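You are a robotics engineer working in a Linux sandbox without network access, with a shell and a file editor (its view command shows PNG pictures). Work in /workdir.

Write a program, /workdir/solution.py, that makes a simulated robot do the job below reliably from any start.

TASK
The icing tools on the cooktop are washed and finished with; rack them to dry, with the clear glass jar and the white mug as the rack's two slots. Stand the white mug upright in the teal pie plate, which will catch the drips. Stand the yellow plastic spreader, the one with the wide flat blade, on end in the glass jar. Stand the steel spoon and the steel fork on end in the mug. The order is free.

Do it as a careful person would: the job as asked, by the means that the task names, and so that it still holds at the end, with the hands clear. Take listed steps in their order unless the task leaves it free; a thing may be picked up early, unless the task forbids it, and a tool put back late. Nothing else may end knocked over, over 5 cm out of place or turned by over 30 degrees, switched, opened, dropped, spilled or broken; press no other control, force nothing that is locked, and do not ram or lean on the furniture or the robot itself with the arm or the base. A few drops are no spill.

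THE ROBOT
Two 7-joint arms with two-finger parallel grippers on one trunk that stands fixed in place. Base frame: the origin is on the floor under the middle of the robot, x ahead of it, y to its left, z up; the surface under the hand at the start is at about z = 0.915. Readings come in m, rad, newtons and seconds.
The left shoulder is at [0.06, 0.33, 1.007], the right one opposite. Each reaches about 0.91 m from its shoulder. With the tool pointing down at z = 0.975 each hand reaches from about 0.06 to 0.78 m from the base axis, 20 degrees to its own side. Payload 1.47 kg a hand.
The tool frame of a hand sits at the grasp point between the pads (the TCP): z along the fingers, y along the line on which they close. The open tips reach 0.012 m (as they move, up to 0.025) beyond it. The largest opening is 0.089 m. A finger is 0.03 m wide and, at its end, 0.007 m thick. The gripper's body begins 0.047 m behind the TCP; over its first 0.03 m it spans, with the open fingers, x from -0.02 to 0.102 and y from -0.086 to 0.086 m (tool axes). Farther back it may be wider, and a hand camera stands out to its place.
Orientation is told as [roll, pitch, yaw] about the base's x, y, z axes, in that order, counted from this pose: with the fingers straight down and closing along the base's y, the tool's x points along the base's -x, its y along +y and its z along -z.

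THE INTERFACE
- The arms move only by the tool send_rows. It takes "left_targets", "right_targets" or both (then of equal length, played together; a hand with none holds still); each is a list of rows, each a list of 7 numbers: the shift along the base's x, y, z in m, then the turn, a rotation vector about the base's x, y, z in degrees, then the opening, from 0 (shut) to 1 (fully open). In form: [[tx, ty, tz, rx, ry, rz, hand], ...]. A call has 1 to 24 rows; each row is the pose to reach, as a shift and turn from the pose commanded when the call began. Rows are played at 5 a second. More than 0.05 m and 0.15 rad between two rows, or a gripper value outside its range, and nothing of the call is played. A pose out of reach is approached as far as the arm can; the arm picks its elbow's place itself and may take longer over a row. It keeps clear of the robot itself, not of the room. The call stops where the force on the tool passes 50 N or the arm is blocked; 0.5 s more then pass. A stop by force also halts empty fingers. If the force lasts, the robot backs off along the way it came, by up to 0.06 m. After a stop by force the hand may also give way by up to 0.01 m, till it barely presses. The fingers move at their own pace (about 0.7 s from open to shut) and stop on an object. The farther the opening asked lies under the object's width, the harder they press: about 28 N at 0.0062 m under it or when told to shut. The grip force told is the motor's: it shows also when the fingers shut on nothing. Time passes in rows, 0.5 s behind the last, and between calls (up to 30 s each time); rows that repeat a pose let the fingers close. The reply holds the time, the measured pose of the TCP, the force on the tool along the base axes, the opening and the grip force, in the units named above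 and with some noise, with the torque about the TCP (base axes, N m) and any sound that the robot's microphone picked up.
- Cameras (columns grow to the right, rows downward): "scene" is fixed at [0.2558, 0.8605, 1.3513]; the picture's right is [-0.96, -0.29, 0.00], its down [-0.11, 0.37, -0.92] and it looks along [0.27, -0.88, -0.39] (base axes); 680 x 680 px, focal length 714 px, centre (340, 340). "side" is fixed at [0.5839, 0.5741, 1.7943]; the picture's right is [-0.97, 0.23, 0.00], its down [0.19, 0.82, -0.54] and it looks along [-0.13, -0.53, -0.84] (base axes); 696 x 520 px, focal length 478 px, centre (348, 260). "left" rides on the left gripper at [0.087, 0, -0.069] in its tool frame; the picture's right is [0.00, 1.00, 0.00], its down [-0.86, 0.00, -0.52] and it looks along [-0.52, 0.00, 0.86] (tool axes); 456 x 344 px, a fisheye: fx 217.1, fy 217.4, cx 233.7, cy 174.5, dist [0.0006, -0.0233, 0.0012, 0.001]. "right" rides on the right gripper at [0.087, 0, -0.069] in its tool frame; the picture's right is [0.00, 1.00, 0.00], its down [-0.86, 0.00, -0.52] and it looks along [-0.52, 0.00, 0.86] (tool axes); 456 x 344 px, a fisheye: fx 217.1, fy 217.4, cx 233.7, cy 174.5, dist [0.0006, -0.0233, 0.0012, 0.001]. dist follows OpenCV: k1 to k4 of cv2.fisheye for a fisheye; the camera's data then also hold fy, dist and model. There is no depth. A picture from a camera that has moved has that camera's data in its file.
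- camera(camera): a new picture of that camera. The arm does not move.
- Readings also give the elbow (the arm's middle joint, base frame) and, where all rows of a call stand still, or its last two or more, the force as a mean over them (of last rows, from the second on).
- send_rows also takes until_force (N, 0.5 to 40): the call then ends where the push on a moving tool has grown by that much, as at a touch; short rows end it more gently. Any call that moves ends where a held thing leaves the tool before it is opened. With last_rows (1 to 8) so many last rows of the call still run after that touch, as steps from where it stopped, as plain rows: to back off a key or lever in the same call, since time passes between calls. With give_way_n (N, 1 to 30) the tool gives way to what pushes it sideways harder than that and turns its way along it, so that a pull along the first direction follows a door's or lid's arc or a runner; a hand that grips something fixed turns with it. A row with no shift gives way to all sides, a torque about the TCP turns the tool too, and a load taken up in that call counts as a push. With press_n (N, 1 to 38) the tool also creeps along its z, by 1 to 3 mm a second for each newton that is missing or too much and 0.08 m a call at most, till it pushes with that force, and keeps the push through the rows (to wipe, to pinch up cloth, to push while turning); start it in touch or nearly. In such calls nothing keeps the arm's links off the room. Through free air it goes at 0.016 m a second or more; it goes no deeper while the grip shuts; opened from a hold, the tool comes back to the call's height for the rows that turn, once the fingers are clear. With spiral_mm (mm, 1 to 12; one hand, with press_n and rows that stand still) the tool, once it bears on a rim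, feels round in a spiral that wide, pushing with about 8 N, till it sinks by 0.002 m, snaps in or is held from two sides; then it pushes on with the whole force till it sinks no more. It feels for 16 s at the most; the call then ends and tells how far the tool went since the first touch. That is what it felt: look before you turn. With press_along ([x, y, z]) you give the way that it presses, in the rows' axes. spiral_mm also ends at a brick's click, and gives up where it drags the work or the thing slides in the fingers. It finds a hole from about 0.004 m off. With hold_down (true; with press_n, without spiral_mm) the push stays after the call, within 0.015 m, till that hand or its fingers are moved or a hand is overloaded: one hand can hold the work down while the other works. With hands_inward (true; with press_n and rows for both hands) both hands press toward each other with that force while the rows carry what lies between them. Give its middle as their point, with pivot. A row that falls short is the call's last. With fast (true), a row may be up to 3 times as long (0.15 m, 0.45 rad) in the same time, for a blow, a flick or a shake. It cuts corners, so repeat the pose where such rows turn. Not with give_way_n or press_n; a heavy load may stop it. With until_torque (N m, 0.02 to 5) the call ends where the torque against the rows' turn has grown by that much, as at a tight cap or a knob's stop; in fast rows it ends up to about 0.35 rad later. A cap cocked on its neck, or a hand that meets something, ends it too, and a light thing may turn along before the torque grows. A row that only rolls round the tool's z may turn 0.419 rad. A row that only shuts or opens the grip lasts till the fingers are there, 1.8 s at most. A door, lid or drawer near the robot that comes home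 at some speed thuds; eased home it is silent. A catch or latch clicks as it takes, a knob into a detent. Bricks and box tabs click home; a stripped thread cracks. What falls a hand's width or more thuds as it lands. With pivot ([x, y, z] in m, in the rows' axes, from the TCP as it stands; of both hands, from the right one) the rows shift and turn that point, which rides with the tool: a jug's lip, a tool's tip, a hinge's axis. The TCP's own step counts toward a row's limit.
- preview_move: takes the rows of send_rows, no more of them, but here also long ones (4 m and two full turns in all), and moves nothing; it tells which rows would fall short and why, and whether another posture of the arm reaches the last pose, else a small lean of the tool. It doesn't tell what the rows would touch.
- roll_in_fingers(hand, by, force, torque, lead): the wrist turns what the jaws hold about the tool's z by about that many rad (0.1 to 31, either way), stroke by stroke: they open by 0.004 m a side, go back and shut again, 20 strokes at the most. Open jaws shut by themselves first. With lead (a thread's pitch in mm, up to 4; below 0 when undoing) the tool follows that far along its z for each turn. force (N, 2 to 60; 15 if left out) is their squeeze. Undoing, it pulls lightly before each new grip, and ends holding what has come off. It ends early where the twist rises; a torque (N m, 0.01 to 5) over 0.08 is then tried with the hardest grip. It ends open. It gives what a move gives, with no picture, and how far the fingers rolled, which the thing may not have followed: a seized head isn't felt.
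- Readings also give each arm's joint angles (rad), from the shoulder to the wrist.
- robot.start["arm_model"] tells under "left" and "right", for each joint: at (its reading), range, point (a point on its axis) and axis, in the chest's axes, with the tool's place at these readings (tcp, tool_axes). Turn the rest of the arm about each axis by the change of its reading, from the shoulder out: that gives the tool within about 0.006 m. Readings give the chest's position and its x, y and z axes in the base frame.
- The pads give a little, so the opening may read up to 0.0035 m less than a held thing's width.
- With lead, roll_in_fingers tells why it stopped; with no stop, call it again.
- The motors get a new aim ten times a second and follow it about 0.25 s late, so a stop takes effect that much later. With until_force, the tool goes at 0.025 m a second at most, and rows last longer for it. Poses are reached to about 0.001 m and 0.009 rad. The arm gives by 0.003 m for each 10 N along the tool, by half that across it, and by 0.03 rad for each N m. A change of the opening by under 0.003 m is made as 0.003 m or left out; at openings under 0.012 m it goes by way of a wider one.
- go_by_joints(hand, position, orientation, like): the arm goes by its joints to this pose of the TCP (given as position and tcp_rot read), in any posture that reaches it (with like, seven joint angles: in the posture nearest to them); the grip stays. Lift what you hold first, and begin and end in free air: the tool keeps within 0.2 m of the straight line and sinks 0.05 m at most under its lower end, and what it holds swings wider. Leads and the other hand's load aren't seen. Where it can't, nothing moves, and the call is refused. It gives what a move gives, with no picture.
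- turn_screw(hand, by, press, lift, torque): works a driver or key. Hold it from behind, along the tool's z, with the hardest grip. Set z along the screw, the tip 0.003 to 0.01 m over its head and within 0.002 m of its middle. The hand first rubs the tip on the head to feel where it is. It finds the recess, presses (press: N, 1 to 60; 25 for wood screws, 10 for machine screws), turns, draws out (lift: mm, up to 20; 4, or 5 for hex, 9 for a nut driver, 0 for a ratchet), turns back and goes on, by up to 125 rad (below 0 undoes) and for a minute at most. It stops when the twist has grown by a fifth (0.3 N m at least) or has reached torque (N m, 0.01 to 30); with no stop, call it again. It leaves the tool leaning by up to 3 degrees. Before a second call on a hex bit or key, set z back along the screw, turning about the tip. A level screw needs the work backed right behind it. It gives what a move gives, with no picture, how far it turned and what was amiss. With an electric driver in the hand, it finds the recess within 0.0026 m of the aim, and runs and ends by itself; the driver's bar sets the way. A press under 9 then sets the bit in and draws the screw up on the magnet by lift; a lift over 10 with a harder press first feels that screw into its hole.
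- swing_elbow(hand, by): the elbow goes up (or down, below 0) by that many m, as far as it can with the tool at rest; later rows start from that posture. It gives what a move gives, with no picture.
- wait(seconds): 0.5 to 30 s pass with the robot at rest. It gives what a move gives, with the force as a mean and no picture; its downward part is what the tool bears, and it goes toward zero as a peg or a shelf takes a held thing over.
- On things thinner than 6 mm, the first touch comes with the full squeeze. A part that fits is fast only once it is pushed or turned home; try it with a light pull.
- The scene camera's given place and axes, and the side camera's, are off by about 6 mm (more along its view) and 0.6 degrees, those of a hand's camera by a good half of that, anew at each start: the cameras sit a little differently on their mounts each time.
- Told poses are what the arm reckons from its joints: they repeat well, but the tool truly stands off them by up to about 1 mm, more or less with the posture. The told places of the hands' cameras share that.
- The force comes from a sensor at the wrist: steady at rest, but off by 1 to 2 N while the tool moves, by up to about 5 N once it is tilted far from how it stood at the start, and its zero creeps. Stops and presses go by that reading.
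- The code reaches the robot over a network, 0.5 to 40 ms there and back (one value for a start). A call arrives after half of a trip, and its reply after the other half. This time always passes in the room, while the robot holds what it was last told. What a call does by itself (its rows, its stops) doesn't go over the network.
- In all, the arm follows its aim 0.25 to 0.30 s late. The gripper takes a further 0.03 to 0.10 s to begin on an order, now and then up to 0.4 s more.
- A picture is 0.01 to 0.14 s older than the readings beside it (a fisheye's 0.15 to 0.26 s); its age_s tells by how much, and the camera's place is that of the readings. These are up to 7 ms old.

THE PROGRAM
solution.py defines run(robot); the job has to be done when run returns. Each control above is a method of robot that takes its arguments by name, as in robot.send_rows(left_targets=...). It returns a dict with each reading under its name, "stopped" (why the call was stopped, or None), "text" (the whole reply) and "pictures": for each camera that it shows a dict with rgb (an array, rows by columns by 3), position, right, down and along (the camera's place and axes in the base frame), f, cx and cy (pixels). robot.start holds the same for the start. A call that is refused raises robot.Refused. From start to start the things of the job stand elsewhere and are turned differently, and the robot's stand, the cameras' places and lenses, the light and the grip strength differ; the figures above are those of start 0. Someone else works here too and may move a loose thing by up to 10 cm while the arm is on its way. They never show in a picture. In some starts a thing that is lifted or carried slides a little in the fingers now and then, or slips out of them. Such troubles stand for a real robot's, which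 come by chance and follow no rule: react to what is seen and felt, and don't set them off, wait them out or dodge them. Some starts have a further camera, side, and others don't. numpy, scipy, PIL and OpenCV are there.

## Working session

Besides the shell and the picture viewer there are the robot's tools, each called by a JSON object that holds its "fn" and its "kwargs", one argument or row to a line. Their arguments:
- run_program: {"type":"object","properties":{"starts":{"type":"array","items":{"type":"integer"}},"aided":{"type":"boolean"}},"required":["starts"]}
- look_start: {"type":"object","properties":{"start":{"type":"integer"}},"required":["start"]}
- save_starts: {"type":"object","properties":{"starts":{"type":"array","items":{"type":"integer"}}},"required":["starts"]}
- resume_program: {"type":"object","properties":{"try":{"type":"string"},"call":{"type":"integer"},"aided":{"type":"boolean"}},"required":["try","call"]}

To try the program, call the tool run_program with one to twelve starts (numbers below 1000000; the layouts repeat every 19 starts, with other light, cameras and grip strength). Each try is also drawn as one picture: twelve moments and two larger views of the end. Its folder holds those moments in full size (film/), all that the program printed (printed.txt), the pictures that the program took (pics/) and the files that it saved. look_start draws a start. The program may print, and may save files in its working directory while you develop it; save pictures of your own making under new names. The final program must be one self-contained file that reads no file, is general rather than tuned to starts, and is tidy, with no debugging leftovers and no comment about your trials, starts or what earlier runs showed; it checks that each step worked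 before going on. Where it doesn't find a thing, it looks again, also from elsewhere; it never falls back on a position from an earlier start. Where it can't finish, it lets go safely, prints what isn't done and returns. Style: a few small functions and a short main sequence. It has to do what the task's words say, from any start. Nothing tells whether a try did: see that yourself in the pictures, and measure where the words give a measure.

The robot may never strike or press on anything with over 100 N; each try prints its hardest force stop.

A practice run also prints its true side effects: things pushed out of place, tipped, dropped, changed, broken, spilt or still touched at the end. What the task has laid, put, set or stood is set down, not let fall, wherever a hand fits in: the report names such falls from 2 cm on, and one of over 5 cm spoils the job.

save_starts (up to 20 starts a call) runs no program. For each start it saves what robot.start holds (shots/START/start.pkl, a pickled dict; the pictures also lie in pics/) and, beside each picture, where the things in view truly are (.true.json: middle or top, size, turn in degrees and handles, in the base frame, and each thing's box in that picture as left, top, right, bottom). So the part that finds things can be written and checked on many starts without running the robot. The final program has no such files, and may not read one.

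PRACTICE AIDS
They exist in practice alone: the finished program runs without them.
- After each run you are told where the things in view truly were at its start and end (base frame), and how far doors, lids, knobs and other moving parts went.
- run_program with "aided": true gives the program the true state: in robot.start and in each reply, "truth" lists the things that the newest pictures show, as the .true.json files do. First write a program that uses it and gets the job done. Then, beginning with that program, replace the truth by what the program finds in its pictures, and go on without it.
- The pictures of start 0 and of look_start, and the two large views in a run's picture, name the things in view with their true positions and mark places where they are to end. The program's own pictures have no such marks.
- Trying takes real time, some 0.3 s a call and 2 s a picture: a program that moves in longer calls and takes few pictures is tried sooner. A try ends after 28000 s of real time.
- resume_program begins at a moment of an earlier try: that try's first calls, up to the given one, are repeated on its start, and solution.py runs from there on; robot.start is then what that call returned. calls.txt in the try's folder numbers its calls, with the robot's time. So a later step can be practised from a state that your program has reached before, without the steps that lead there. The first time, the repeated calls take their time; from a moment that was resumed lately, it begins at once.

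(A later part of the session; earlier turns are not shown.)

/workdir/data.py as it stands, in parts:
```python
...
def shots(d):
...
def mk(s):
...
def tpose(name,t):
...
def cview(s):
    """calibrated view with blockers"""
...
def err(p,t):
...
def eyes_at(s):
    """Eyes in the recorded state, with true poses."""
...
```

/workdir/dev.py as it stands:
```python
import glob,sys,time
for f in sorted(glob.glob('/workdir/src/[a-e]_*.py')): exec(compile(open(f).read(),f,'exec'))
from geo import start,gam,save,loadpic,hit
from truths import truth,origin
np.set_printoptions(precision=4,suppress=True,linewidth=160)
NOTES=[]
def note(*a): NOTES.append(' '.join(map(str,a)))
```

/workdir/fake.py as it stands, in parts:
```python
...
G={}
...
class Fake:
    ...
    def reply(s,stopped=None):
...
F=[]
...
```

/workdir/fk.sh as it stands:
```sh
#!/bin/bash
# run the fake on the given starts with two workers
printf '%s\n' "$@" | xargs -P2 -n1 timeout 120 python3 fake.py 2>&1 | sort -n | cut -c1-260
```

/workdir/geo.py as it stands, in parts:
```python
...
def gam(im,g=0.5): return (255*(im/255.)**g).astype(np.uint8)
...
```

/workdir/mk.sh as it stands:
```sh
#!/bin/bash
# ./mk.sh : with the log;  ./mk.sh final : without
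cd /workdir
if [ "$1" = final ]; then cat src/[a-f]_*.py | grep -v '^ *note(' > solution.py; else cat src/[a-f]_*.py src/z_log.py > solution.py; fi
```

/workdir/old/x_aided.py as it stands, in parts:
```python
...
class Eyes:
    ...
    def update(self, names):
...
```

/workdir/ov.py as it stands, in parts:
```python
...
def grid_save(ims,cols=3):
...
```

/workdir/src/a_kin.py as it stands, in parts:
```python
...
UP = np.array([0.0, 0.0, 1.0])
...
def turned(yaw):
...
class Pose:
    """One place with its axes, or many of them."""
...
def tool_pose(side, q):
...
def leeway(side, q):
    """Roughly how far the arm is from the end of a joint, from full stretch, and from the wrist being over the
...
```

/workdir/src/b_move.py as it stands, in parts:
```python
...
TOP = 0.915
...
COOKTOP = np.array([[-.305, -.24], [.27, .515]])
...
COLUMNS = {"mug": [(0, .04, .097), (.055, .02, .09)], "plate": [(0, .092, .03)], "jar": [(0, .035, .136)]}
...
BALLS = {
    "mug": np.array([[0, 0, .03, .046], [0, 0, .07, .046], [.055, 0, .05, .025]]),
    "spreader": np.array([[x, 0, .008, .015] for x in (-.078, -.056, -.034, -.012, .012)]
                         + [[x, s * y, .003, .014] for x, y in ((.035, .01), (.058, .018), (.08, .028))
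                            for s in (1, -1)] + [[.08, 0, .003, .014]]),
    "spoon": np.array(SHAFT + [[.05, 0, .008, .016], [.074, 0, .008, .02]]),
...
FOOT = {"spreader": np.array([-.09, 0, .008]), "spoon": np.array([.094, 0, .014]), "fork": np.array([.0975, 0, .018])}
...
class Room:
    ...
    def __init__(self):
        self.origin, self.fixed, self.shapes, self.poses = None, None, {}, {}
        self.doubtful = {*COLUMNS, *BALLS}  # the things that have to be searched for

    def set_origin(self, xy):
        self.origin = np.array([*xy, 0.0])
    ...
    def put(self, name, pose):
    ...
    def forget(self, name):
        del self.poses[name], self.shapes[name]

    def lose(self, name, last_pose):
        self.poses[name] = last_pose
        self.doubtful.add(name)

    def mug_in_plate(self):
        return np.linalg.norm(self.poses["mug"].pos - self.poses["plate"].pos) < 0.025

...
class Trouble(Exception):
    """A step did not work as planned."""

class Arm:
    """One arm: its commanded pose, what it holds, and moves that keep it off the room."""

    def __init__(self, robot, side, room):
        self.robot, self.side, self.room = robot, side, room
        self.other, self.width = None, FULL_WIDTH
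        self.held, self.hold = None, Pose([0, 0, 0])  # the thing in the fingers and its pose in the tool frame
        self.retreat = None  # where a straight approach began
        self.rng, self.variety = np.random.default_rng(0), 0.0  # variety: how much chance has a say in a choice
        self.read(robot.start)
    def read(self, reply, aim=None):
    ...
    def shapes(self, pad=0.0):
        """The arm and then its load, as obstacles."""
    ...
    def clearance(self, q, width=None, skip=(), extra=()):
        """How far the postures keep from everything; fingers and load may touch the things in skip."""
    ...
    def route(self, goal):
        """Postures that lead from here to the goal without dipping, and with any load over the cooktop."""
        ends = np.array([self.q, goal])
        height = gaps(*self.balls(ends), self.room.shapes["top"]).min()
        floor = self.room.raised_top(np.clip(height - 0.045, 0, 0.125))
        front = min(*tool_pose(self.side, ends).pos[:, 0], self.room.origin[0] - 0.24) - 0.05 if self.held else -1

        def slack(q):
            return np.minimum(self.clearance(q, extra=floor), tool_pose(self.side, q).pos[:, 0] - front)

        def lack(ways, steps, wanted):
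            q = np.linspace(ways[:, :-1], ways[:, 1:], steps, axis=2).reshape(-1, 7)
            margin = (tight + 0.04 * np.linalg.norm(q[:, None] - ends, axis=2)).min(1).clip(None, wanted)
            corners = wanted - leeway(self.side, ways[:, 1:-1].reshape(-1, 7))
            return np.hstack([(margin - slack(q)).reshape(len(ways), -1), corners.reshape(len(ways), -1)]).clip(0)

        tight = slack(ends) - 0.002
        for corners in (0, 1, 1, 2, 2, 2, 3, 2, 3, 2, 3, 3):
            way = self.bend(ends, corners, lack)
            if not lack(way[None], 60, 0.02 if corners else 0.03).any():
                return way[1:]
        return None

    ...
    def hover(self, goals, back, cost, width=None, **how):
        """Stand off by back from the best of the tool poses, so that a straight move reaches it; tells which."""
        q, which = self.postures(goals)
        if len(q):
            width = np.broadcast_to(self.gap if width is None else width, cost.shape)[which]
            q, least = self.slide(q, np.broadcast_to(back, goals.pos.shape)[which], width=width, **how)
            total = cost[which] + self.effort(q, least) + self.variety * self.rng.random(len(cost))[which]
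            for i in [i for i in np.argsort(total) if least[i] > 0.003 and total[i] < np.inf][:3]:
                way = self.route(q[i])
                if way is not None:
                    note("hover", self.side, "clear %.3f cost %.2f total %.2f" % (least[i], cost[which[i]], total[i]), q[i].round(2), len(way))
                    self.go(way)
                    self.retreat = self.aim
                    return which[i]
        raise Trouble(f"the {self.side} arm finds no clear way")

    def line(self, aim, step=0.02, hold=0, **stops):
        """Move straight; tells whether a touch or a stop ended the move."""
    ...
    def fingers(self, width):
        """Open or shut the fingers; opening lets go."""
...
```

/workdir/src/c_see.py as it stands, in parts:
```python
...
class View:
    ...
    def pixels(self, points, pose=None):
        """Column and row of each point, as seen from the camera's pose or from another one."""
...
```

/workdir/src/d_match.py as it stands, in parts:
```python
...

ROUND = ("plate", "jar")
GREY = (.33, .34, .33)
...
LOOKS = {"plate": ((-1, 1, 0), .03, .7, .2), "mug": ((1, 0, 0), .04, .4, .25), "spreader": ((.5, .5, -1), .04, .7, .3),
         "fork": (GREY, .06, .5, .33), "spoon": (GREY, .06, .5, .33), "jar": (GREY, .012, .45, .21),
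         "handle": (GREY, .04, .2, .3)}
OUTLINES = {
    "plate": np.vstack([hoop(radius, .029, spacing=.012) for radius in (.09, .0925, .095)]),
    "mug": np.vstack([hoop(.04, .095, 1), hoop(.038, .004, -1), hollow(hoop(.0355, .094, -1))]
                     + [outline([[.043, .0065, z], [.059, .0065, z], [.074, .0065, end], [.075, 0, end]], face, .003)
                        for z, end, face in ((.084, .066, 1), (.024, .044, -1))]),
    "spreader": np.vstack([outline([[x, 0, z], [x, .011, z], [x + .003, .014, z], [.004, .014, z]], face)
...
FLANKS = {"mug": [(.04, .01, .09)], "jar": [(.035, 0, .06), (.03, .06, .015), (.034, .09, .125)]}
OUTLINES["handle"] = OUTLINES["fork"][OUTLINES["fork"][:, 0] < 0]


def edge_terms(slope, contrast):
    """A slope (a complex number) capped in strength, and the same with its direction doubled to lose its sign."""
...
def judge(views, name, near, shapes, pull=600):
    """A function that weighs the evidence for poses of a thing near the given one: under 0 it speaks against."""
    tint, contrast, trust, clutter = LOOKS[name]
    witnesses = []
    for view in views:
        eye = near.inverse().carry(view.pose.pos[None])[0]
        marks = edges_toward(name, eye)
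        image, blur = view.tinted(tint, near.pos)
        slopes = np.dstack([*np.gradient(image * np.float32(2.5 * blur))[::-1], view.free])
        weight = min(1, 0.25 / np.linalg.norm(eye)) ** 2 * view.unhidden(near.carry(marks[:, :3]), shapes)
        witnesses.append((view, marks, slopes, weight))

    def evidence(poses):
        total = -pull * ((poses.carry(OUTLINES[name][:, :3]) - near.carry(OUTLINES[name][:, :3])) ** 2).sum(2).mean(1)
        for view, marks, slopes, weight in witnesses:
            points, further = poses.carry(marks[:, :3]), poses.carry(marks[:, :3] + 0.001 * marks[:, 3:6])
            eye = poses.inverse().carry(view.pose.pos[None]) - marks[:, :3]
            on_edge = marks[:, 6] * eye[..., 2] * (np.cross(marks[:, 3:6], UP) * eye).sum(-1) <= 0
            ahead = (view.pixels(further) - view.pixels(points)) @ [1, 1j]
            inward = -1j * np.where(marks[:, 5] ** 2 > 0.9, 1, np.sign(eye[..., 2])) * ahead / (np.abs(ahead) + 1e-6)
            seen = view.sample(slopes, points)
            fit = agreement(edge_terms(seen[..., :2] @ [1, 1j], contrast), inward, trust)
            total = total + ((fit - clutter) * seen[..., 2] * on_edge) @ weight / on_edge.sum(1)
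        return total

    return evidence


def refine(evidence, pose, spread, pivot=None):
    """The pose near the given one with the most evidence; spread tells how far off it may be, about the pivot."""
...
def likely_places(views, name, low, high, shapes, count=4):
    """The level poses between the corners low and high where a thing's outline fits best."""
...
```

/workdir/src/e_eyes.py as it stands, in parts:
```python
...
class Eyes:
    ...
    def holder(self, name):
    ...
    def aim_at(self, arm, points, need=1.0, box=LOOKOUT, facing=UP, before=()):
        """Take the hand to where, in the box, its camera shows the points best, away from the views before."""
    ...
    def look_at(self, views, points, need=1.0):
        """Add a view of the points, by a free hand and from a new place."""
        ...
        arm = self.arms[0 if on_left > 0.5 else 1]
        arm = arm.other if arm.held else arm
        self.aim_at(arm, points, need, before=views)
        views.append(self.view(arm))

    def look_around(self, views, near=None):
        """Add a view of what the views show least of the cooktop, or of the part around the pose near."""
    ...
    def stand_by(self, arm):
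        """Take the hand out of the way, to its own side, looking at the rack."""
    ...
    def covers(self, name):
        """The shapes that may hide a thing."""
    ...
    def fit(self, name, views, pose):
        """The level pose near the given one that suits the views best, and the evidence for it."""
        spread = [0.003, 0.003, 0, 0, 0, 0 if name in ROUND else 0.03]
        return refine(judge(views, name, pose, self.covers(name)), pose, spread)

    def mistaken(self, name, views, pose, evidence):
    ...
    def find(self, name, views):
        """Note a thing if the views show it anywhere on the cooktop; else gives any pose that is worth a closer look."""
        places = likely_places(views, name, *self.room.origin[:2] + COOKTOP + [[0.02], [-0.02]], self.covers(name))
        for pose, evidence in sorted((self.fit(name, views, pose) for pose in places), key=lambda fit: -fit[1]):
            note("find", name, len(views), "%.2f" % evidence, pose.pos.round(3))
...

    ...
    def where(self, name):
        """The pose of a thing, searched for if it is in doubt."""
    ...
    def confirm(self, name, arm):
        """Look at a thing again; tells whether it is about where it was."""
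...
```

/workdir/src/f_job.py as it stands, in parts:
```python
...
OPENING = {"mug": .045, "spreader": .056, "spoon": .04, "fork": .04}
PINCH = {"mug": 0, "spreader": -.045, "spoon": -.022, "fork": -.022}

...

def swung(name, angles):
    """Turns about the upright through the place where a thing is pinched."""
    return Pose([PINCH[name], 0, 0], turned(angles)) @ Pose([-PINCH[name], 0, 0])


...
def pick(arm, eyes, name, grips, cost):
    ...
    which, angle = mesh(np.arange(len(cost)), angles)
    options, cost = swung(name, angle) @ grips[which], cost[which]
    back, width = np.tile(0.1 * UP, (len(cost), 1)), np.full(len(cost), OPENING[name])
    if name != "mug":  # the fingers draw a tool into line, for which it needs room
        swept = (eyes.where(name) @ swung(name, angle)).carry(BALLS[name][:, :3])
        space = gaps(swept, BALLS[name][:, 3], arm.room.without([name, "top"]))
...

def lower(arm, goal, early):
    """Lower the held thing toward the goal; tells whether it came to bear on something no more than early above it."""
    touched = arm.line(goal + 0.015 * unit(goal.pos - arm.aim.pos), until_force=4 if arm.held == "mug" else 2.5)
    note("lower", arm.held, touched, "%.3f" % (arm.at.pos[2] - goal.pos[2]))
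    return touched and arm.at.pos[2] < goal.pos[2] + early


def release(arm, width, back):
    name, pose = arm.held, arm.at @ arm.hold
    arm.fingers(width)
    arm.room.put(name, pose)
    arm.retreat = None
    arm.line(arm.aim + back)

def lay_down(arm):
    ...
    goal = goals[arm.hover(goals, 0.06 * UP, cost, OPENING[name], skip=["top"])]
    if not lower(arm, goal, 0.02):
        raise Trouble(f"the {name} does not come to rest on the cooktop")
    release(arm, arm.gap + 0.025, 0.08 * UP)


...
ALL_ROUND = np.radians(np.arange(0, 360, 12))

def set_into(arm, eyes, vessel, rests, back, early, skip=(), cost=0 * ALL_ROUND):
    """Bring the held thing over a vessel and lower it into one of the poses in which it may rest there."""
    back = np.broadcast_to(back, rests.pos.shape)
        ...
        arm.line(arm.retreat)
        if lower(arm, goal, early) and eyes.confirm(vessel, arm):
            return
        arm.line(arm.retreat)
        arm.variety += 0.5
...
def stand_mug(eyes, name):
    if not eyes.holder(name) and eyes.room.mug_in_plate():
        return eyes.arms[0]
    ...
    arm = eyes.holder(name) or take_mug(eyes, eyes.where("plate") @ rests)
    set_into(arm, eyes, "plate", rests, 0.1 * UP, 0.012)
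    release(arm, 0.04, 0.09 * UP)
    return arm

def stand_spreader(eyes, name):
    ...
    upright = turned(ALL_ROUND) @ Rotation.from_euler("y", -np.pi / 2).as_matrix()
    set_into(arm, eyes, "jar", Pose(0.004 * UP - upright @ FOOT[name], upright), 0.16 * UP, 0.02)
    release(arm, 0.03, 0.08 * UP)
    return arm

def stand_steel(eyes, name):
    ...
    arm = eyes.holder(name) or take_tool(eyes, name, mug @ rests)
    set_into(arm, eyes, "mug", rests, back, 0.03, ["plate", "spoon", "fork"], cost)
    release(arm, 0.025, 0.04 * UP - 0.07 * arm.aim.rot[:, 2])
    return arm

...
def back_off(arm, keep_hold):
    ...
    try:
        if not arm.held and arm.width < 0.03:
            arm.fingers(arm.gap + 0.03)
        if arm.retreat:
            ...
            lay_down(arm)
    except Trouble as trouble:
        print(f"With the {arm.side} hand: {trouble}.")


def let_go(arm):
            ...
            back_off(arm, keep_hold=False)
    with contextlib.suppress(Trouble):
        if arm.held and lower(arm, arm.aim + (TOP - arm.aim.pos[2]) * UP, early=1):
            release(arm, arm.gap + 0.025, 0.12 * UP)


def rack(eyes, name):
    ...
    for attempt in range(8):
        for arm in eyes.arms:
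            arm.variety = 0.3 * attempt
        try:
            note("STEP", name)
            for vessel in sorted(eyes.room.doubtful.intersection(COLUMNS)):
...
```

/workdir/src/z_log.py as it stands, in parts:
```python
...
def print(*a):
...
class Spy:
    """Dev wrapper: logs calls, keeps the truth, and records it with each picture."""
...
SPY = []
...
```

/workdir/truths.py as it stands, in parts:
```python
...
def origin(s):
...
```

```bash
cd /workdir && for r in 19 23 21 25; do grep -B7 -m1 "not between" runs/012_start$r/log.txt | grep -vE "^hover| pic " | cut -c1-150; echo; done; cat > t20.py <<'E'
from fake import *
import json
f=Fake(1); F.append(f); SPY.append(Spy(f))
e=G['Eyes'](SPY[-1]); e.room.set_origin([.716,-.098])
j=[json.loads(l) for l in open('runs/012_start20/shots.jsonl')][-1]
for a in e.arms:
    f.q[a.side]=np.array(j['arms'][a.side]['q'])
for a in e.arms: a.read(f.reply())
for a in e.arms: print(a.side,a.q.round(2),a.at.pos.round(3),a.clearance(a.q[None]),leeway(a.side,a.q[None]))
E
python3 t20.py; cat runs/012_start20/log.txt | cut -c1-140
```

```text
follow mug 0.32 [0.    0.001 0.   ]
  22 [45.7] line r [ 0.443 -0.238  1.095] F [-0.4, 0.0, 0.3] gap 0.0451   
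  23 [50.3] line r [ 0.442 -0.239  0.995] F [0.0, -0.1, 0.0] gap 0.0451   
      MOVED mug [0.451, -0.273, 0.962] -> [0.493, -0.221, 0.962] yaw -153.0 -157.0 tilt 0 [0.915, 1.01]
follow mug -0.12 [-0.003 -0.008  0.   ]
PRINT With the mug: the mug is not between the fingers.

follow mug 0.36 [ 0. -0.  0.]
  21 [44.8] line r [ 0.55  -0.274  1.095] F [0.0, 0.0, -0.1] gap 0.0448   
  22 [49.4] line r [ 0.55  -0.273  0.995] F [-0.2, 0.1, 0.1] gap 0.0448   
      MOVED mug [0.551, -0.305, 0.962] -> [0.644, -0.333, 0.962] yaw -178.0 -176.0 tilt 0 [0.915, 1.01]
follow mug -0.13 [-0.006 -0.002  0.   ]
PRINT With the mug: the mug is not between the fingers.

follow spreader 0.33 [-0.001 -0.001  0.   ]
  51 [90.5] line l [0.835 0.324 1.017] F [0.4, 0.5, -0.1] gap 0.056   
  52 [94.4] line l [0.866 0.352 0.945] F [0.1, 0.2, 0.2] gap 0.056   
      MOVED plastic spreader [0.84, 0.33, 0.923] -> [0.85, 0.244, 0.923] yaw -138.0 -140.0 tilt 0 [0.915, 0.931]
follow spreader -0.11 [ 0.001 -0.003  0.   ]
PRINT With the spreader: the spreader is not between the fingers.

follow fork 0.19 [ 0.005 -0.     0.   ]
  86 [148.3] line l [0.539 0.315 1.027] F [-0.1, -0.4, 0.1] gap 0.0399   
  87 [152.4] line l [0.509 0.321 0.946] F [-0.1, -0.5, 0.2] gap 0.0399   
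      MOVED fork [0.48, 0.328, 0.926] -> [0.513, 0.269, 0.926] yaw 168.0 167.0 tilt 0 [0.915, 0.937]
follow fork -0.24 [0.001 0.009 0.   ]
PRINT With the fork: the fork is not between the fingers.

left [ 0.22  0.41 -0.35  1.15  0.26  1.44  2.11] [0.678 0.322 1.116] [0.09847428] [0.1875]
right [-0.23 -0.77  0.67  2.3   0.48  0.8   0.45] [ 0.434 -0.081  1.154] [0.10293781] [0.095]
cooktop 2.8916903 (np.float64(0.7160000000000005), np.float64(-0.09799999999999942))
hover right clear 0.059 cost -5.00 total -4.10 [-0.63 -0.77  0.65  2.2   0.58  1.01  1.16] 1
  1 [3.5] go r [ 0.402 -0.141  1.193] F [0.5, 0.1, 0.6] gap 0.0889   
  2 [6.3] go r [ 0.483 -0.209  1.164] F [0.9, -0.6, 0.5] gap 0.0889   
  3 pic right survey
hover left clear 0.049 cost -5.00 total -4.38 [ 0.13  0.43 -0.34  1.12  0.63  1.58 -1.28] 1
  4 [8.1] go l [0.502 0.167 1.162] F [-0.4, 0.2, -0.4] gap 0.0889   
  5 [10.4] go l [0.666 0.27  1.132] F [0.1, -0.2, -0.2] gap 0.0889   
  6 pic left survey
hover right clear 0.062 cost -4.93 total -4.75 [-0.23 -0.77  0.67  2.29  0.48  0.8   0.44] 1
  7 [12.3] go r [ 0.435 -0.081  1.154] F [0.7, -0.3, 1.0] gap 0.0889   
  8 pic right survey
hover left clear 0.032 cost -4.79 total -4.15 [ 0.2   0.41 -0.33  1.15  0.25  1.44  2.11] 1
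  9 [15.4] go l [0.671 0.295 1.119] F [0.1, 0.0, 0.1] gap 0.0889   
  10 [18.1] go l [0.678 0.321 1.115] F [-0.3, 0.2, 0.2] gap 0.0889   
  11 pic left survey
PRINT Stopped: the right arm finds no clear way.
PRINT Not done: the mug is not seen standing in the plate.
PRINT Not done: the spreader is not seen standing in the jar.
PRINT Not done: the fork is not seen standing in the mug.
PRINT Not done: the spoon is not seen standing in the mug.
```

```bash
cd /workdir && python3 - <<'E'
from ov import *
S=shots('012_start21'); S=[s for s in S if 204<=s['n']<=250]
ims=[]
for s in S:
    if 'spoon' not in s['seen']: continue
    v=cview(s); t=s['truth']['spoon']; c=v.pixels(np.array([t['centre']]))[0].astype(int)
    if np.linalg.norm(v.pose.pos-t['centre'])>.33: continue
    im=gam(v.picture['rgb'],.7).copy(); cv2.putText(im,'%d'%s['n'],(3,14),0,.5,(255,60,60),1); ims.append(im)
grid_save(ims[:3]+ims[-3:])
E
```

```text
(no output)
```

View /workdir/viz/o.jpg

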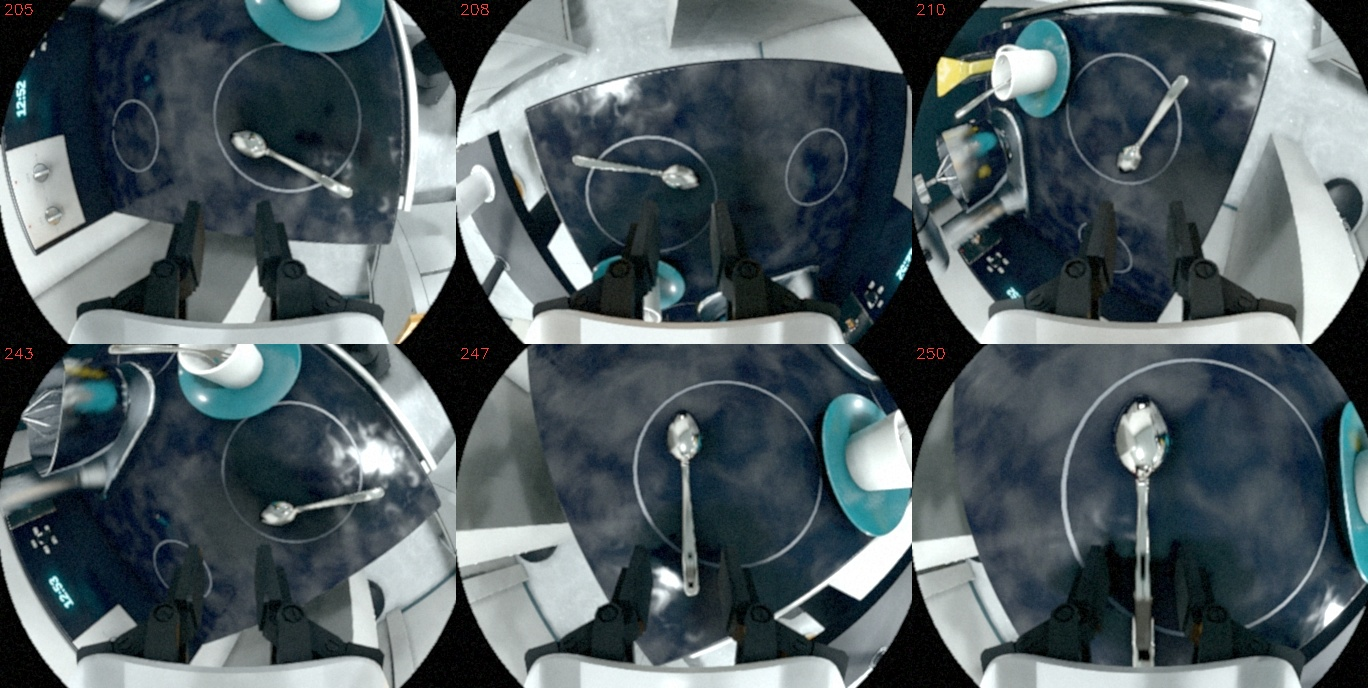

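```bash
cd /workdir && cat >> t20.py <<'E'
from data import shots,mk
S=shots('012_start20'); V=[mk(s) for s in S]
A=G['Arm']; r0=A.route; p0=A.slide
def route(self,goal):
    t=time.time(); w=r0(self,goal); print('route',self.side,goal.round(2),tool_pose(self.side,goal[None]).pos.round(2),None if w is None else len(w),'%.1f'%(time.time()-t)); return w
def slide(self,*a,**k):
    q,l=p0(self,*a,**k); print('cands',len(l),(l>.003).sum()); return q,l
A.route=route; A.slide=slide; A.go=lambda *a:None
for i in range(6):
    try: e.look_around(list(V))
    except Trouble as t: print(t)
E
python3 t20.py
```

```text
left [ 0.22  0.41 -0.35  1.15  0.26  1.44  2.11] [0.678 0.322 1.116] [0.09847428] [0.1875]
right [-0.23 -0.77  0.67  2.3   0.48  0.8   0.45] [ 0.434 -0.081  1.154] [0.10293781] [0.095]
cands 515 303
route right [ 0.38  0.48 -0.58  1.12  0.3   1.32 -0.08] [[ 0.72 -0.32  1.12]] 2 0.6
cands 589 370
route right [ 0.25  0.32 -0.25  1.07  0.35  1.69  1.77] [[ 0.61 -0.22  1.18]] 2 0.5
cands 528 332
route right [-0.77 -0.09  0.72  1.89  0.51  0.65 -0.62] [[ 0.66 -0.3   1.15]] 1 0.0
cands 553 323
route right [ 0.17  0.53 -0.38  0.93  0.61  1.52 -1.35] [[ 0.71 -0.26  1.15]] 2 0.5
cands 592 336
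route right [ 0.47  0.17 -0.49  1.62  1.11  0.67 -0.01] [[ 0.74 -0.24  1.2 ]] 3 3.1
cands 583 391
route right [-0.38 -0.47  0.48  2.03  0.22  0.89  0.1 ] [[ 0.54 -0.23  1.2 ]] 1 0.0
```

```bash
cd /workdir && python3 - <<'E'
def edit(p,*pairs):
    s=open(p).read()
    for a,b in pairs:
        assert s.count(a)==1,(p,a,s.count(a))
        s=s.replace(a,b)
    open(p,'w').write(s)
edit('src/b_move.py',
('''class Arm:
''','''@contextlib.contextmanager
def going_on():
    """Tell of a trouble and go on."""
    try:
        yield
    except Trouble as trouble:
        print(f"Going on, though {trouble}.")


class Arm:
'''),
('''            for i in [i for i in np.argsort(total) if least[i] > 0.003 and total[i] < np.inf][:3]:
''','''            ranked = [i for i in np.argsort(total) if least[i] > 0.003 and total[i] < np.inf]
            for i in ranked[:2] + ranked[2:12:5] + ranked[12:132:30]:
'''),
('''        front = min(*tool_pose(self.side, ends).pos[:, 0], self.room.origin[0] - 0.24) - 0.05 if self.held else -1

        def slack(q):
            return np.minimum(self.clearance(q, extra=floor), tool_pose(self.side, q).pos[:, 0] - front)
''','''        x, _, z = tool_pose(self.side, ends).pos.T
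        front = min(*x, self.room.origin[0] - 0.24) - 0.05 if self.held else -1
        ceiling = max(*z, 1.2) + (0.11 if self.held else 0.3)

        def slack(q):
            x, _, z = tool_pose(self.side, q).pos.T
            return np.minimum.reduce([self.clearance(q, extra=floor), x - front, ceiling - z])
'''),
('''without dipping, and with any load over the cooktop."""''','''without dipping, and with any load low over the cooktop."""'''),
('''        self.doubtful = {*COLUMNS, *BALLS}  # the things that have to be searched for
''','''        self.doubtful = {*COLUMNS, *BALLS}  # the things that have to be searched for
        self.fallen = set()  # the things that slipped out and were not taken up since
'''),
('''        del self.poses[name], self.shapes[name]
''','''        del self.poses[name], self.shapes[name]
        self.fallen.discard(name)
'''),
('''        self.doubtful.add(name)

''','''        self.doubtful.add(name)
        self.fallen.add(name)

'''))
edit('src/d_match.py',
('''OUTLINES["handle"] = OUTLINES["fork"][OUTLINES["fork"][:, 0] < 0]
''','''OUTLINES["handle"] = OUTLINES["fork"][OUTLINES["fork"][:, 0] < 0]
OUTLINES["spoon upside down"] = upside_down(OUTLINES["spoon"], 0.018, 0)
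OUTLINES["fork upside down"] = upside_down(OUTLINES["fork"], 0.013, 0.084)
'''),
('''ROUND = ("plate"''','''def upside_down(marks, height, slope):
    """The outline of a thing that rests on its top side, which has that height and slope along x."""
    return marks * [1, 1, -1, 1, 1, -1, 1] + np.outer(height + slope * marks[:, 0], [0, 0, 1, 0, 0, 0, 0])


ROUND = ("plate"'''),
('''    tint, contrast, trust, clutter = LOOKS[name]
''','''    tint, contrast, trust, clutter = LOOKS[name.split()[0]]
'''))
edit('src/e_eyes.py',
('''        self.aim_at(arm, points, need, before=views)
        views''','''        with going_on():
            self.aim_at(arm, points, need, before=views)
        views'''),
('''            with contextlib.suppress(Trouble):''','''            with going_on():'''),
('''        return refine(judge(views, name, pose, self.covers(name)), pose, spread)
''','''        forms = [form for form in OUTLINES if form.split()[0] == name]
        fits = [refine(judge(views, form, pose, self.covers(name)), pose, spread) for form in forms]
        return max(fits, key=lambda fit: fit[1])
'''))
edit('src/f_job.py',
('''def swung(name, angles):
    """Turns about the upright through the place where a thing is pinched."""
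    return Pose([PINCH[name], 0, 0], turned(angles)) @ Pose([-PINCH[name], 0, 0])
''','''def swung(middles, angles):
    """Turns about the uprights through these places on a thing's x."""
    middles = np.outer(middles, [1, 0, 0])
    return Pose(middles, turned(angles)) @ Pose(-middles)
'''),
('''    options, cost = swung(name, angle) @ grips[which], cost[which]
''','''    swings = swung((grips.pos + 0.012 * grips.rot[:, :, 2])[which, 0] * (name != "mug"), angle)
    options, cost = swings @ grips[which], cost[which]
'''),
("(eyes.where(name) @ swung(name, angle))","(eyes.where(name) @ swings)"),
('PINCH = {"mug": 0, ','PINCH = {'),
('''def lower(arm, goal, early):
    """Lower the held thing toward the goal; tells whether it came to bear on something no more than early above it."""
''','''def lower(arm, goal, early=0.035):
    """Lower the held thing toward the goal; tells whether it came to bear there.

    That may be early by as much as the thing can have slid down in the fingers."""
'''),
('''    return touched and arm.at.pos[2] < goal.pos[2] + early


def release(arm, width, back):
    name, pose = arm.held, arm.at @ arm.hold
    arm.fingers(width)
    arm.room.put(name, pose)
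''','''    return touched and arm.at.pos[2] < goal.pos[2] + early


def release(arm, rest, width, back):
    """Let go of the thing that has come to rest in this pose, and back off."""
    name = arm.held
    arm.fingers(width)
    arm.room.put(name, rest)
'''),
('''    if not lower(arm, goal, 0.02):
        raise Trouble(f"the {name} does not come to rest on the cooktop")
    release(arm, arm.gap + 0.025, 0.08 * UP)
''','''    if not lower(arm, goal):
        arm.line(arm.retreat)
        raise Trouble(f"the {name} does not come to rest on the cooktop")
    release(arm, goal @ arm.hold, arm.gap + 0.025, 0.08 * UP)
'''),
('''def set_into(arm, eyes, vessel, rests, back, early, skip=(), cost=0 * ALL_ROUND):
    """Bring the held thing over a vessel and lower it into one of the poses in which it may rest there."""''',
'''def set_into(arm, eyes, vessel, rests, back, skip=(), cost=0 * ALL_ROUND):
    """Bring the held thing over a vessel and lower it into one of the poses in which it may rest; gives that pose."""'''),
('''        if lower(arm, goal, early) and eyes.confirm(vessel, arm):
            return
''','''        if lower(arm, goal) and eyes.confirm(vessel, arm):
            return goal @ arm.hold
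'''),
('''    if not eyes.holder(name) and eyes.room.mug_in_plate():''','''    if not eyes.holder(name) and name not in eyes.room.fallen and eyes.room.mug_in_plate():'''),
('''    set_into(arm, eyes, "plate", rests, 0.1 * UP, 0.012)
    release(arm, 0.04, 0.09 * UP)
''','''    release(arm, set_into(arm, eyes, "plate", rests, 0.1 * UP), 0.04, 0.09 * UP)
'''),
('''    set_into(arm, eyes, "jar", Pose(0.004 * UP - upright @ FOOT[name], upright), 0.16 * UP, 0.02)
    release(arm, 0.03, 0.08 * UP)
''','''    rests = Pose(0.004 * UP - upright @ FOOT[name], upright)
    release(arm, set_into(arm, eyes, "jar", rests, 0.16 * UP), 0.03, 0.08 * UP)
'''),
('''    set_into(arm, eyes, "mug", rests, back, 0.03, ["plate", "spoon", "fork"], cost)
    release(arm, 0.025, 0.04 * UP - 0.07 * arm.aim.rot[:, 2])
''','''    rest = set_into(arm, eyes, "mug", rests, back, ["plate", "spoon", "fork"], cost)
    release(arm, rest, 0.025, 0.04 * UP - 0.07 * arm.aim.rot[:, 2])
'''),
('''    try:
        if not arm.held and arm.width < 0.03:''','''    with going_on():
        if not arm.held and arm.width < 0.03:'''),
('''    except Trouble as trouble:
        print(f"With the {arm.side} hand: {trouble}.")
''',''),
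('''    with contextlib.suppress(Trouble):
        if arm.held and lower(arm, arm.aim + (TOP - arm.aim.pos[2]) * UP, early=1):
            release(arm, arm.gap + 0.025, 0.12 * UP)
''','''    with going_on():
        if arm.held and lower(arm, arm.aim + (TOP - arm.aim.pos[2]) * UP, early=1):
            name = arm.held
            release(arm, arm.at @ arm.hold, arm.gap + 0.025, 0.12 * UP)
            arm.room.doubtful.add(name)
'''),
('''    for arm in eyes.arms:
        eyes.stand_by(arm)
''','''    for arm in eyes.arms:
        with going_on():
            eyes.stand_by(arm)
'''))
E
cat > t_flip.py <<'E'
from dev import *
from data import *
S=[s for s in shots('012_start21') if 204<=s['n']<=250 and 'spoon' in s['seen']]
e=eyes_at(S[0]); t=S[0]['truth']['spoon']; print(t); e.room.doubtful={'spoon'}; e.rechecked=set()
V=[cview(s) for s in S]
for k in (2,3,5,9):
    NOTES.clear(); e.room.doubtful={'spoon'}; e.find('spoon',V[:k]); print(NOTES, err(e.room.poses['spoon'],tpose('spoon',t)) if 'spoon' in e.room.poses else None)
E
python3 t_flip.py; grep -h "tilt 1[5-9][0-9]" runs/*/log.txt | grep fork | grep -v inhand | head -5 | cut -c1-150
```

```text
{'name': 'spoon', 'centre': [0.625, 0.334, 0.925], 'size': [0.189, 0.039, 0.018], 'yaw': -25.0, 'tilt': 177, 'foot_top_z': [0.912, 0.937], 'handles': [[0.601, 0.345, 0.926]]}
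['find spoon 2 0.33 [0.623 0.334 0.915]'] (np.float64(-2.0199970764401924), np.float64(-1.152205411093354), np.float64(0.38648626852299445))
['find spoon 3 0.52 [0.626 0.333 0.915]'] (np.float64(0.9131255638999777), np.float64(-0.6473636792136108), np.float64(0.9428789586667017))
['find spoon 5 0.06 [0.619 0.336 0.915]'] (np.float64(0.9131255638999777), np.float64(-0.6473636792136108), np.float64(0.9428789586667017))
['find spoon 9 0.71 [0.624 0.334 0.915]'] (np.float64(-0.9181609051172744), np.float64(-0.31454052325439186), np.float64(0.48706950532675025))
```

```bash
cd /workdir && cat > ed.py <<'E'
def edit(p,*pairs):
    s=open(p).read()
    for a,b in pairs:
        assert s.count(a)==1,(p,a,s.count(a))
        s=s.replace(a,b)
    open(p,'w').write(s)
E
python3 - <<'E'
from ed import edit
edit('src/d_match.py',
('''OUTLINES["fork upside down"] = upside_down(OUTLINES["fork"], 0.013, 0.084)
''','''OUTLINES["fork upside down"] = upside_down(OUTLINES["fork"], 0.013, 0.084)
LOOKS.update({"spoon upside down": LOOKS["spoon"], "fork upside down": LOOKS["fork"]})
FORMS = {name: [form for form in OUTLINES if form.startswith(name)] for name in OUTLINES}
'''),
("LOOKS[name.split()[0]]","LOOKS[name]"))
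edit('src/e_eyes.py',
('''        forms = [form for form in OUTLINES if form.split()[0] == name]
''',''),
("pose, spread) for form in forms]","pose, spread) for form in FORMS[name]]"),
('''        places = likely_places(views, name, *self.room.origin[:2] + COOKTOP + [[0.02], [-0.02]], self.covers(name))
''','''        low, high = self.room.origin[:2] + COOKTOP + [[0.02], [-0.02]]
        places = [pose for form in FORMS[name] for pose in likely_places(views, form, low, high, self.covers(name))]
'''))
E
time python3 t_flip.py; cat t_find.py
```

```text
{'name': 'spoon', 'centre': [0.625, 0.334, 0.925], 'size': [0.189, 0.039, 0.018], 'yaw': -25.0, 'tilt': 177, 'foot_top_z': [0.912, 0.937], 'handles': [[0.601, 0.345, 0.926]]}
['find spoon 2 0.35 [0.624 0.333 0.915]'] (np.float64(-0.8082714433146085), np.float64(-1.2624413111721324), np.float64(0.34538113931767206))
['find spoon 3 0.53 [0.626 0.333 0.915]'] (np.float64(1.131546998884754), np.float64(-0.6895269296222472), np.float64(0.9966131129336113))
['find spoon 5 0.58 [0.626 0.333 0.915]'] (np.float64(0.98083310540388), np.float64(-0.5450778547722314), np.float64(1.0479349286112285))
['find spoon 9 0.75 [0.624 0.334 0.915]'] (np.float64(-0.4854488479877298), np.float64(-0.4109895182743288), np.float64(0.6452205022276206))
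"""global search on the first five survey views"""
from dev import *
from data import *
import sys
for d in runs()[int(sys.argv[1])::int(sys.argv[2])]:
    S=[s for s in shots(d) if s['tag']=='survey' and s['camera']!='scene'][:5]
    if len(S)<5 or '010_start30' in d: continue
    V=[cview(s) for s in S]; e=eyes_at(S[-1]); true=dict(e.room.poses); from truths import truth
    e.room=Room(); e.room.set_origin(calib(d)[1]); e.rechecked=set()
    for a in e.arms: a.room=e.room
    T=truth(number(d)%19) ; out=[]
    for n in THINGS:
        t=tpose(n,T[NAMES[n]])
        fits=sorted((e.fit(n,V,p) for p in likely_places(V,n,*e.room.origin[:2]+COOKTOP+[[.02],[-.02]],e.covers(n))),key=lambda f:-f[1])
        good=[f for f in fits if f[0].near(t,.012,.2)]; bad=[f for f in fits if np.linalg.norm(f[0].pos-t.pos)>.03 and not e.mistaken(n,V,*f)]
        e.find(n,V)
        er=err(e.room.poses[n],t) if n in e.room.poses else None
        out.append('%s %s/%s %s'%(n[:3],'%.2f'%good[0][1] if good else '--',"%.2f"%bad[0][1]+(str((bad[0][0].pos-e.room.origin)[:2].round(2)) if bad[0][1]>.06 else "") if bad else '--','%.0f,%.0f'%(np.hypot(*er[:2]),abs(er[2])) if er else 'NO'))
    print(d.split('/')[-1],' | '.join(out),flush=True)
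real	0m12.939s
user	0m12.481s
sys	0m0.894s
```

```bash
cd /workdir && sed -i "s/for d in runs()\[int/for d in [d for d in runs() if d.split('\/')[-1][:3] in sys.argv[3:]][int/" t_find.py && (OMP_NUM_THREADS=1 timeout 560 python3 t_find.py 0 2 011 012 > o1.txt 2>&1 & OMP_NUM_THREADS=1 timeout 560 python3 t_find.py 1 2 011 012 > o2.txt 2>&1; wait); cat o1.txt o2.txt | cut -c1-230
```

```text
011_start10 mug 0.61/-0.08 1,0 | pla 0.48/-0.03 4,0 | spr 0.40/0.06[-0.23  0.32] 0,0 | for 0.13/-- NO | spo 0.33/-0.01 2,0 | jar 0.38/-0.03 1,0
011_start14 mug 0.48/-0.11 1,1 | pla 0.45/-0.02 4,0 | spr 0.56/0.05 1,0 | for 0.67/-- 2,0 | spo 0.43/0.04 1,0 | jar 0.41/-0.03 1,0
011_start16 mug 0.47/-0.06 2,0 | pla 0.50/-0.03 3,0 | spr 0.30/-0.03 3,0 | for 0.29/-- 3,0 | spo 0.39/-- 1,1 | jar 0.33/-0.13 1,0
011_start30 mug 0.44/-0.09 2,1 | pla 0.40/-0.01 5,0 | spr 0.54/0.09[-0.22  0.32] 1,0 | for 0.30/-- 2,0 | spo 0.16/-- 4,0 | jar 0.15/-0.09 3,0
012_start13 mug 0.51/-0.12 2,0 | pla 0.60/-0.16 2,0 | spr 0.50/0.06[-0.18  0.35] 1,0 | for 0.29/-0.04 3,0 | spo 0.21/-- 2,0 | jar 0.31/0.01 1,0
012_start22 mug 0.52/-0.10 0,0 | pla 0.52/-0.01 4,0 | spr 0.42/-0.00 1,0 | for 0.32/0.13[0.19 0.28] 1,1 | spo 0.21/-- 1,3 | jar --/-0.04 NO
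012_start24 mug 0.58/-0.02 0,0 | pla 0.55/-0.14 2,0 | spr 0.49/0.09[-0.24  0.32] 1,0 | for 0.09/-0.03 NO | spo 0.22/-- 1,1 | jar 0.42/-0.01 0,0
011_start13 mug 0.51/-0.13 2,0 | pla 0.58/-0.16 1,0 | spr 0.49/0.05 2,0 | for 0.33/-- 2,0 | spo 0.19/-- 2,1 | jar 0.32/-0.05 2,0
011_start15 mug 0.53/-0.14 1,1 | pla 0.57/-0.03 3,0 | spr 0.35/-0.02 1,0 | for 0.38/-- 1,0 | spo 0.37/-0.07 1,0 | jar 0.30/-0.04 1,0
011_start18 mug 0.53/-0.08 1,0 | pla 0.46/-0.05 4,0 | spr 0.51/0.05 1,0 | for 0.31/-- 1,0 | spo 0.30/-- 1,0 | jar 0.33/-0.11 0,0
011_start8 mug 0.41/-0.06 0,1 | pla 0.57/-0.05 2,0 | spr 0.48/0.02 0,0 | for 0.22/-0.00 1,0 | spo 0.31/-- 1,1 | jar 0.29/-0.13 1,0
012_start19 mug 0.52/-0.10 1,0 | pla 0.52/-0.02 4,0 | spr 0.29/0.05 1,0 | for 0.57/-- 0,0 | spo 0.41/-- 1,0 | jar --/-0.08 NO
012_start21 mug 0.77/-0.10 2,0 | pla 0.47/0.00 5,0 | spr 0.40/-0.05 1,0 | for 0.48/-- 0,1 | spo 0.44/-- 1,0 | jar --/-0.07 NO
012_start23 mug 0.58/-0.06 1,1 | pla 0.45/-0.04 6,0 | spr 0.52/-0.01 2,1 | for 0.41/-- 3,0 | spo 0.34/-- 1,1 | jar 0.22/-- 1,0
012_start25 mug 0.40/-0.09 2,0 | pla 0.59/-0.01 3,0 | spr 0.64/0.02 2,0 | for 0.37/0.09[-0.18  0.42] 2,0 | spo 0.12/-- NO | jar 0.39/-0.14 2,0
```

```bash
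cd /workdir && ./mk.sh && time ./fk.sh $(seq 0 18) $(for i in $(seq 0 18); do echo $i:$((i+101)); done) | grep -v '^ ' | cut -c1-200 | head -70
```

```text
KeyError: 'fork upside down'
KeyError: 'fork upside down'
KeyError: 'fork upside down'
KeyError: 'fork upside down'
KeyError: 'fork upside down'
KeyError: 'fork upside down'
KeyError: 'fork upside down'
KeyError: 'fork upside down'
KeyError: 'fork upside down'
KeyError: 'fork upside down'
KeyError: 'fork upside down'
KeyError: 'fork upside down'
KeyError: 'fork upside down'
KeyError: 'fork upside down'
KeyError: 'fork upside down'
KeyError: 'fork upside down'
KeyError: 'fork upside down'
KeyError: 'fork upside down'
KeyError: 'fork upside down'
KeyError: 'fork upside down'
KeyError: 'fork upside down'
KeyError: 'fork upside down'
KeyError: 'fork upside down'
KeyError: 'fork upside down'
KeyError: 'fork upside down'
KeyError: 'fork upside down'
KeyError: 'fork upside down'
KeyError: 'fork upside down'
KeyError: 'fork upside down'
KeyError: 'fork upside down'
KeyError: 'fork upside down'
KeyError: 'fork upside down'
KeyError: 'fork upside down'
KeyError: 'fork upside down'
KeyError: 'fork upside down'
KeyError: 'fork upside down'
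KeyError: 'fork upside down'
KeyError: 'fork upside down'
Traceback (most recent call last):
Traceback (most recent call last):
Traceback (most recent call last):
Traceback (most recent call last):
Traceback (most recent call last):
Traceback (most recent call last):
Traceback (most recent call last):
Traceback (most recent call last):
Traceback (most recent call last):
Traceback (most recent call last):
Traceback (most recent call last):
Traceback (most recent call last):
Traceback (most recent call last):
Traceback (most recent call last):
Traceback (most recent call last):
Traceback (most recent call last):
Traceback (most recent call last):
Traceback (most recent call last):
Traceback (most recent call last):
Traceback (most recent call last):
Traceback (most recent call last):
Traceback (most recent call last):
Traceback (most recent call last):
Traceback (most recent call last):
Traceback (most recent call last):
Traceback (most recent call last):
Traceback (most recent call last):
Traceback (most recent call last):
Traceback (most recent call last):
Traceback (most recent call last):
Traceback (most recent call last):
Traceback (most recent call last):
real	0m50.151s
user	1m31.722s
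sys	0m3.374s
```

```bash
cd /workdir && ls && wc -l src/* && grep -n "likely_places" fake.py && cat fk.sh
```

```text
carve.py
data.py
dev.py
ed.py
fake.py
fk.sh
geo.py
jar_data.pkl
jar_data.py
jar_map.py
kin.py
lg.py
mk.sh
mug_map.py
o1.txt
o2.txt
old
ov.py
pics
runs
sheet.py
shots
slides.py
sol_dev_v1.py
solution.py
src
start0
t.py
t1.py
t11.py
t11b.py
t11c.py
t2.py
t20.py
t3.py
t_cook.py
t_cook2.py
t_dq.py
t_find.py
t_flip.py
t_jar.py
t_sep.py
t_shape.py
t_sw.py
truths.py
views_jar.pkl
views_mug.pkl
viz
  133 src/a_kin.py
  327 src/b_move.py
  120 src/c_see.py
  173 src/d_match.py
  244 src/e_eyes.py
  333 src/f_job.py
   72 src/z_log.py
 1402 total
70:G['likely_places']=lambda v,n,*a:[F[-1].p[n]]
#!/bin/bash
# run the fake on the given starts with two workers
printf '%s\n' "$@" | xargs -P2 -n1 timeout 120 python3 fake.py 2>&1 | sort -n | cut -c1-260
```

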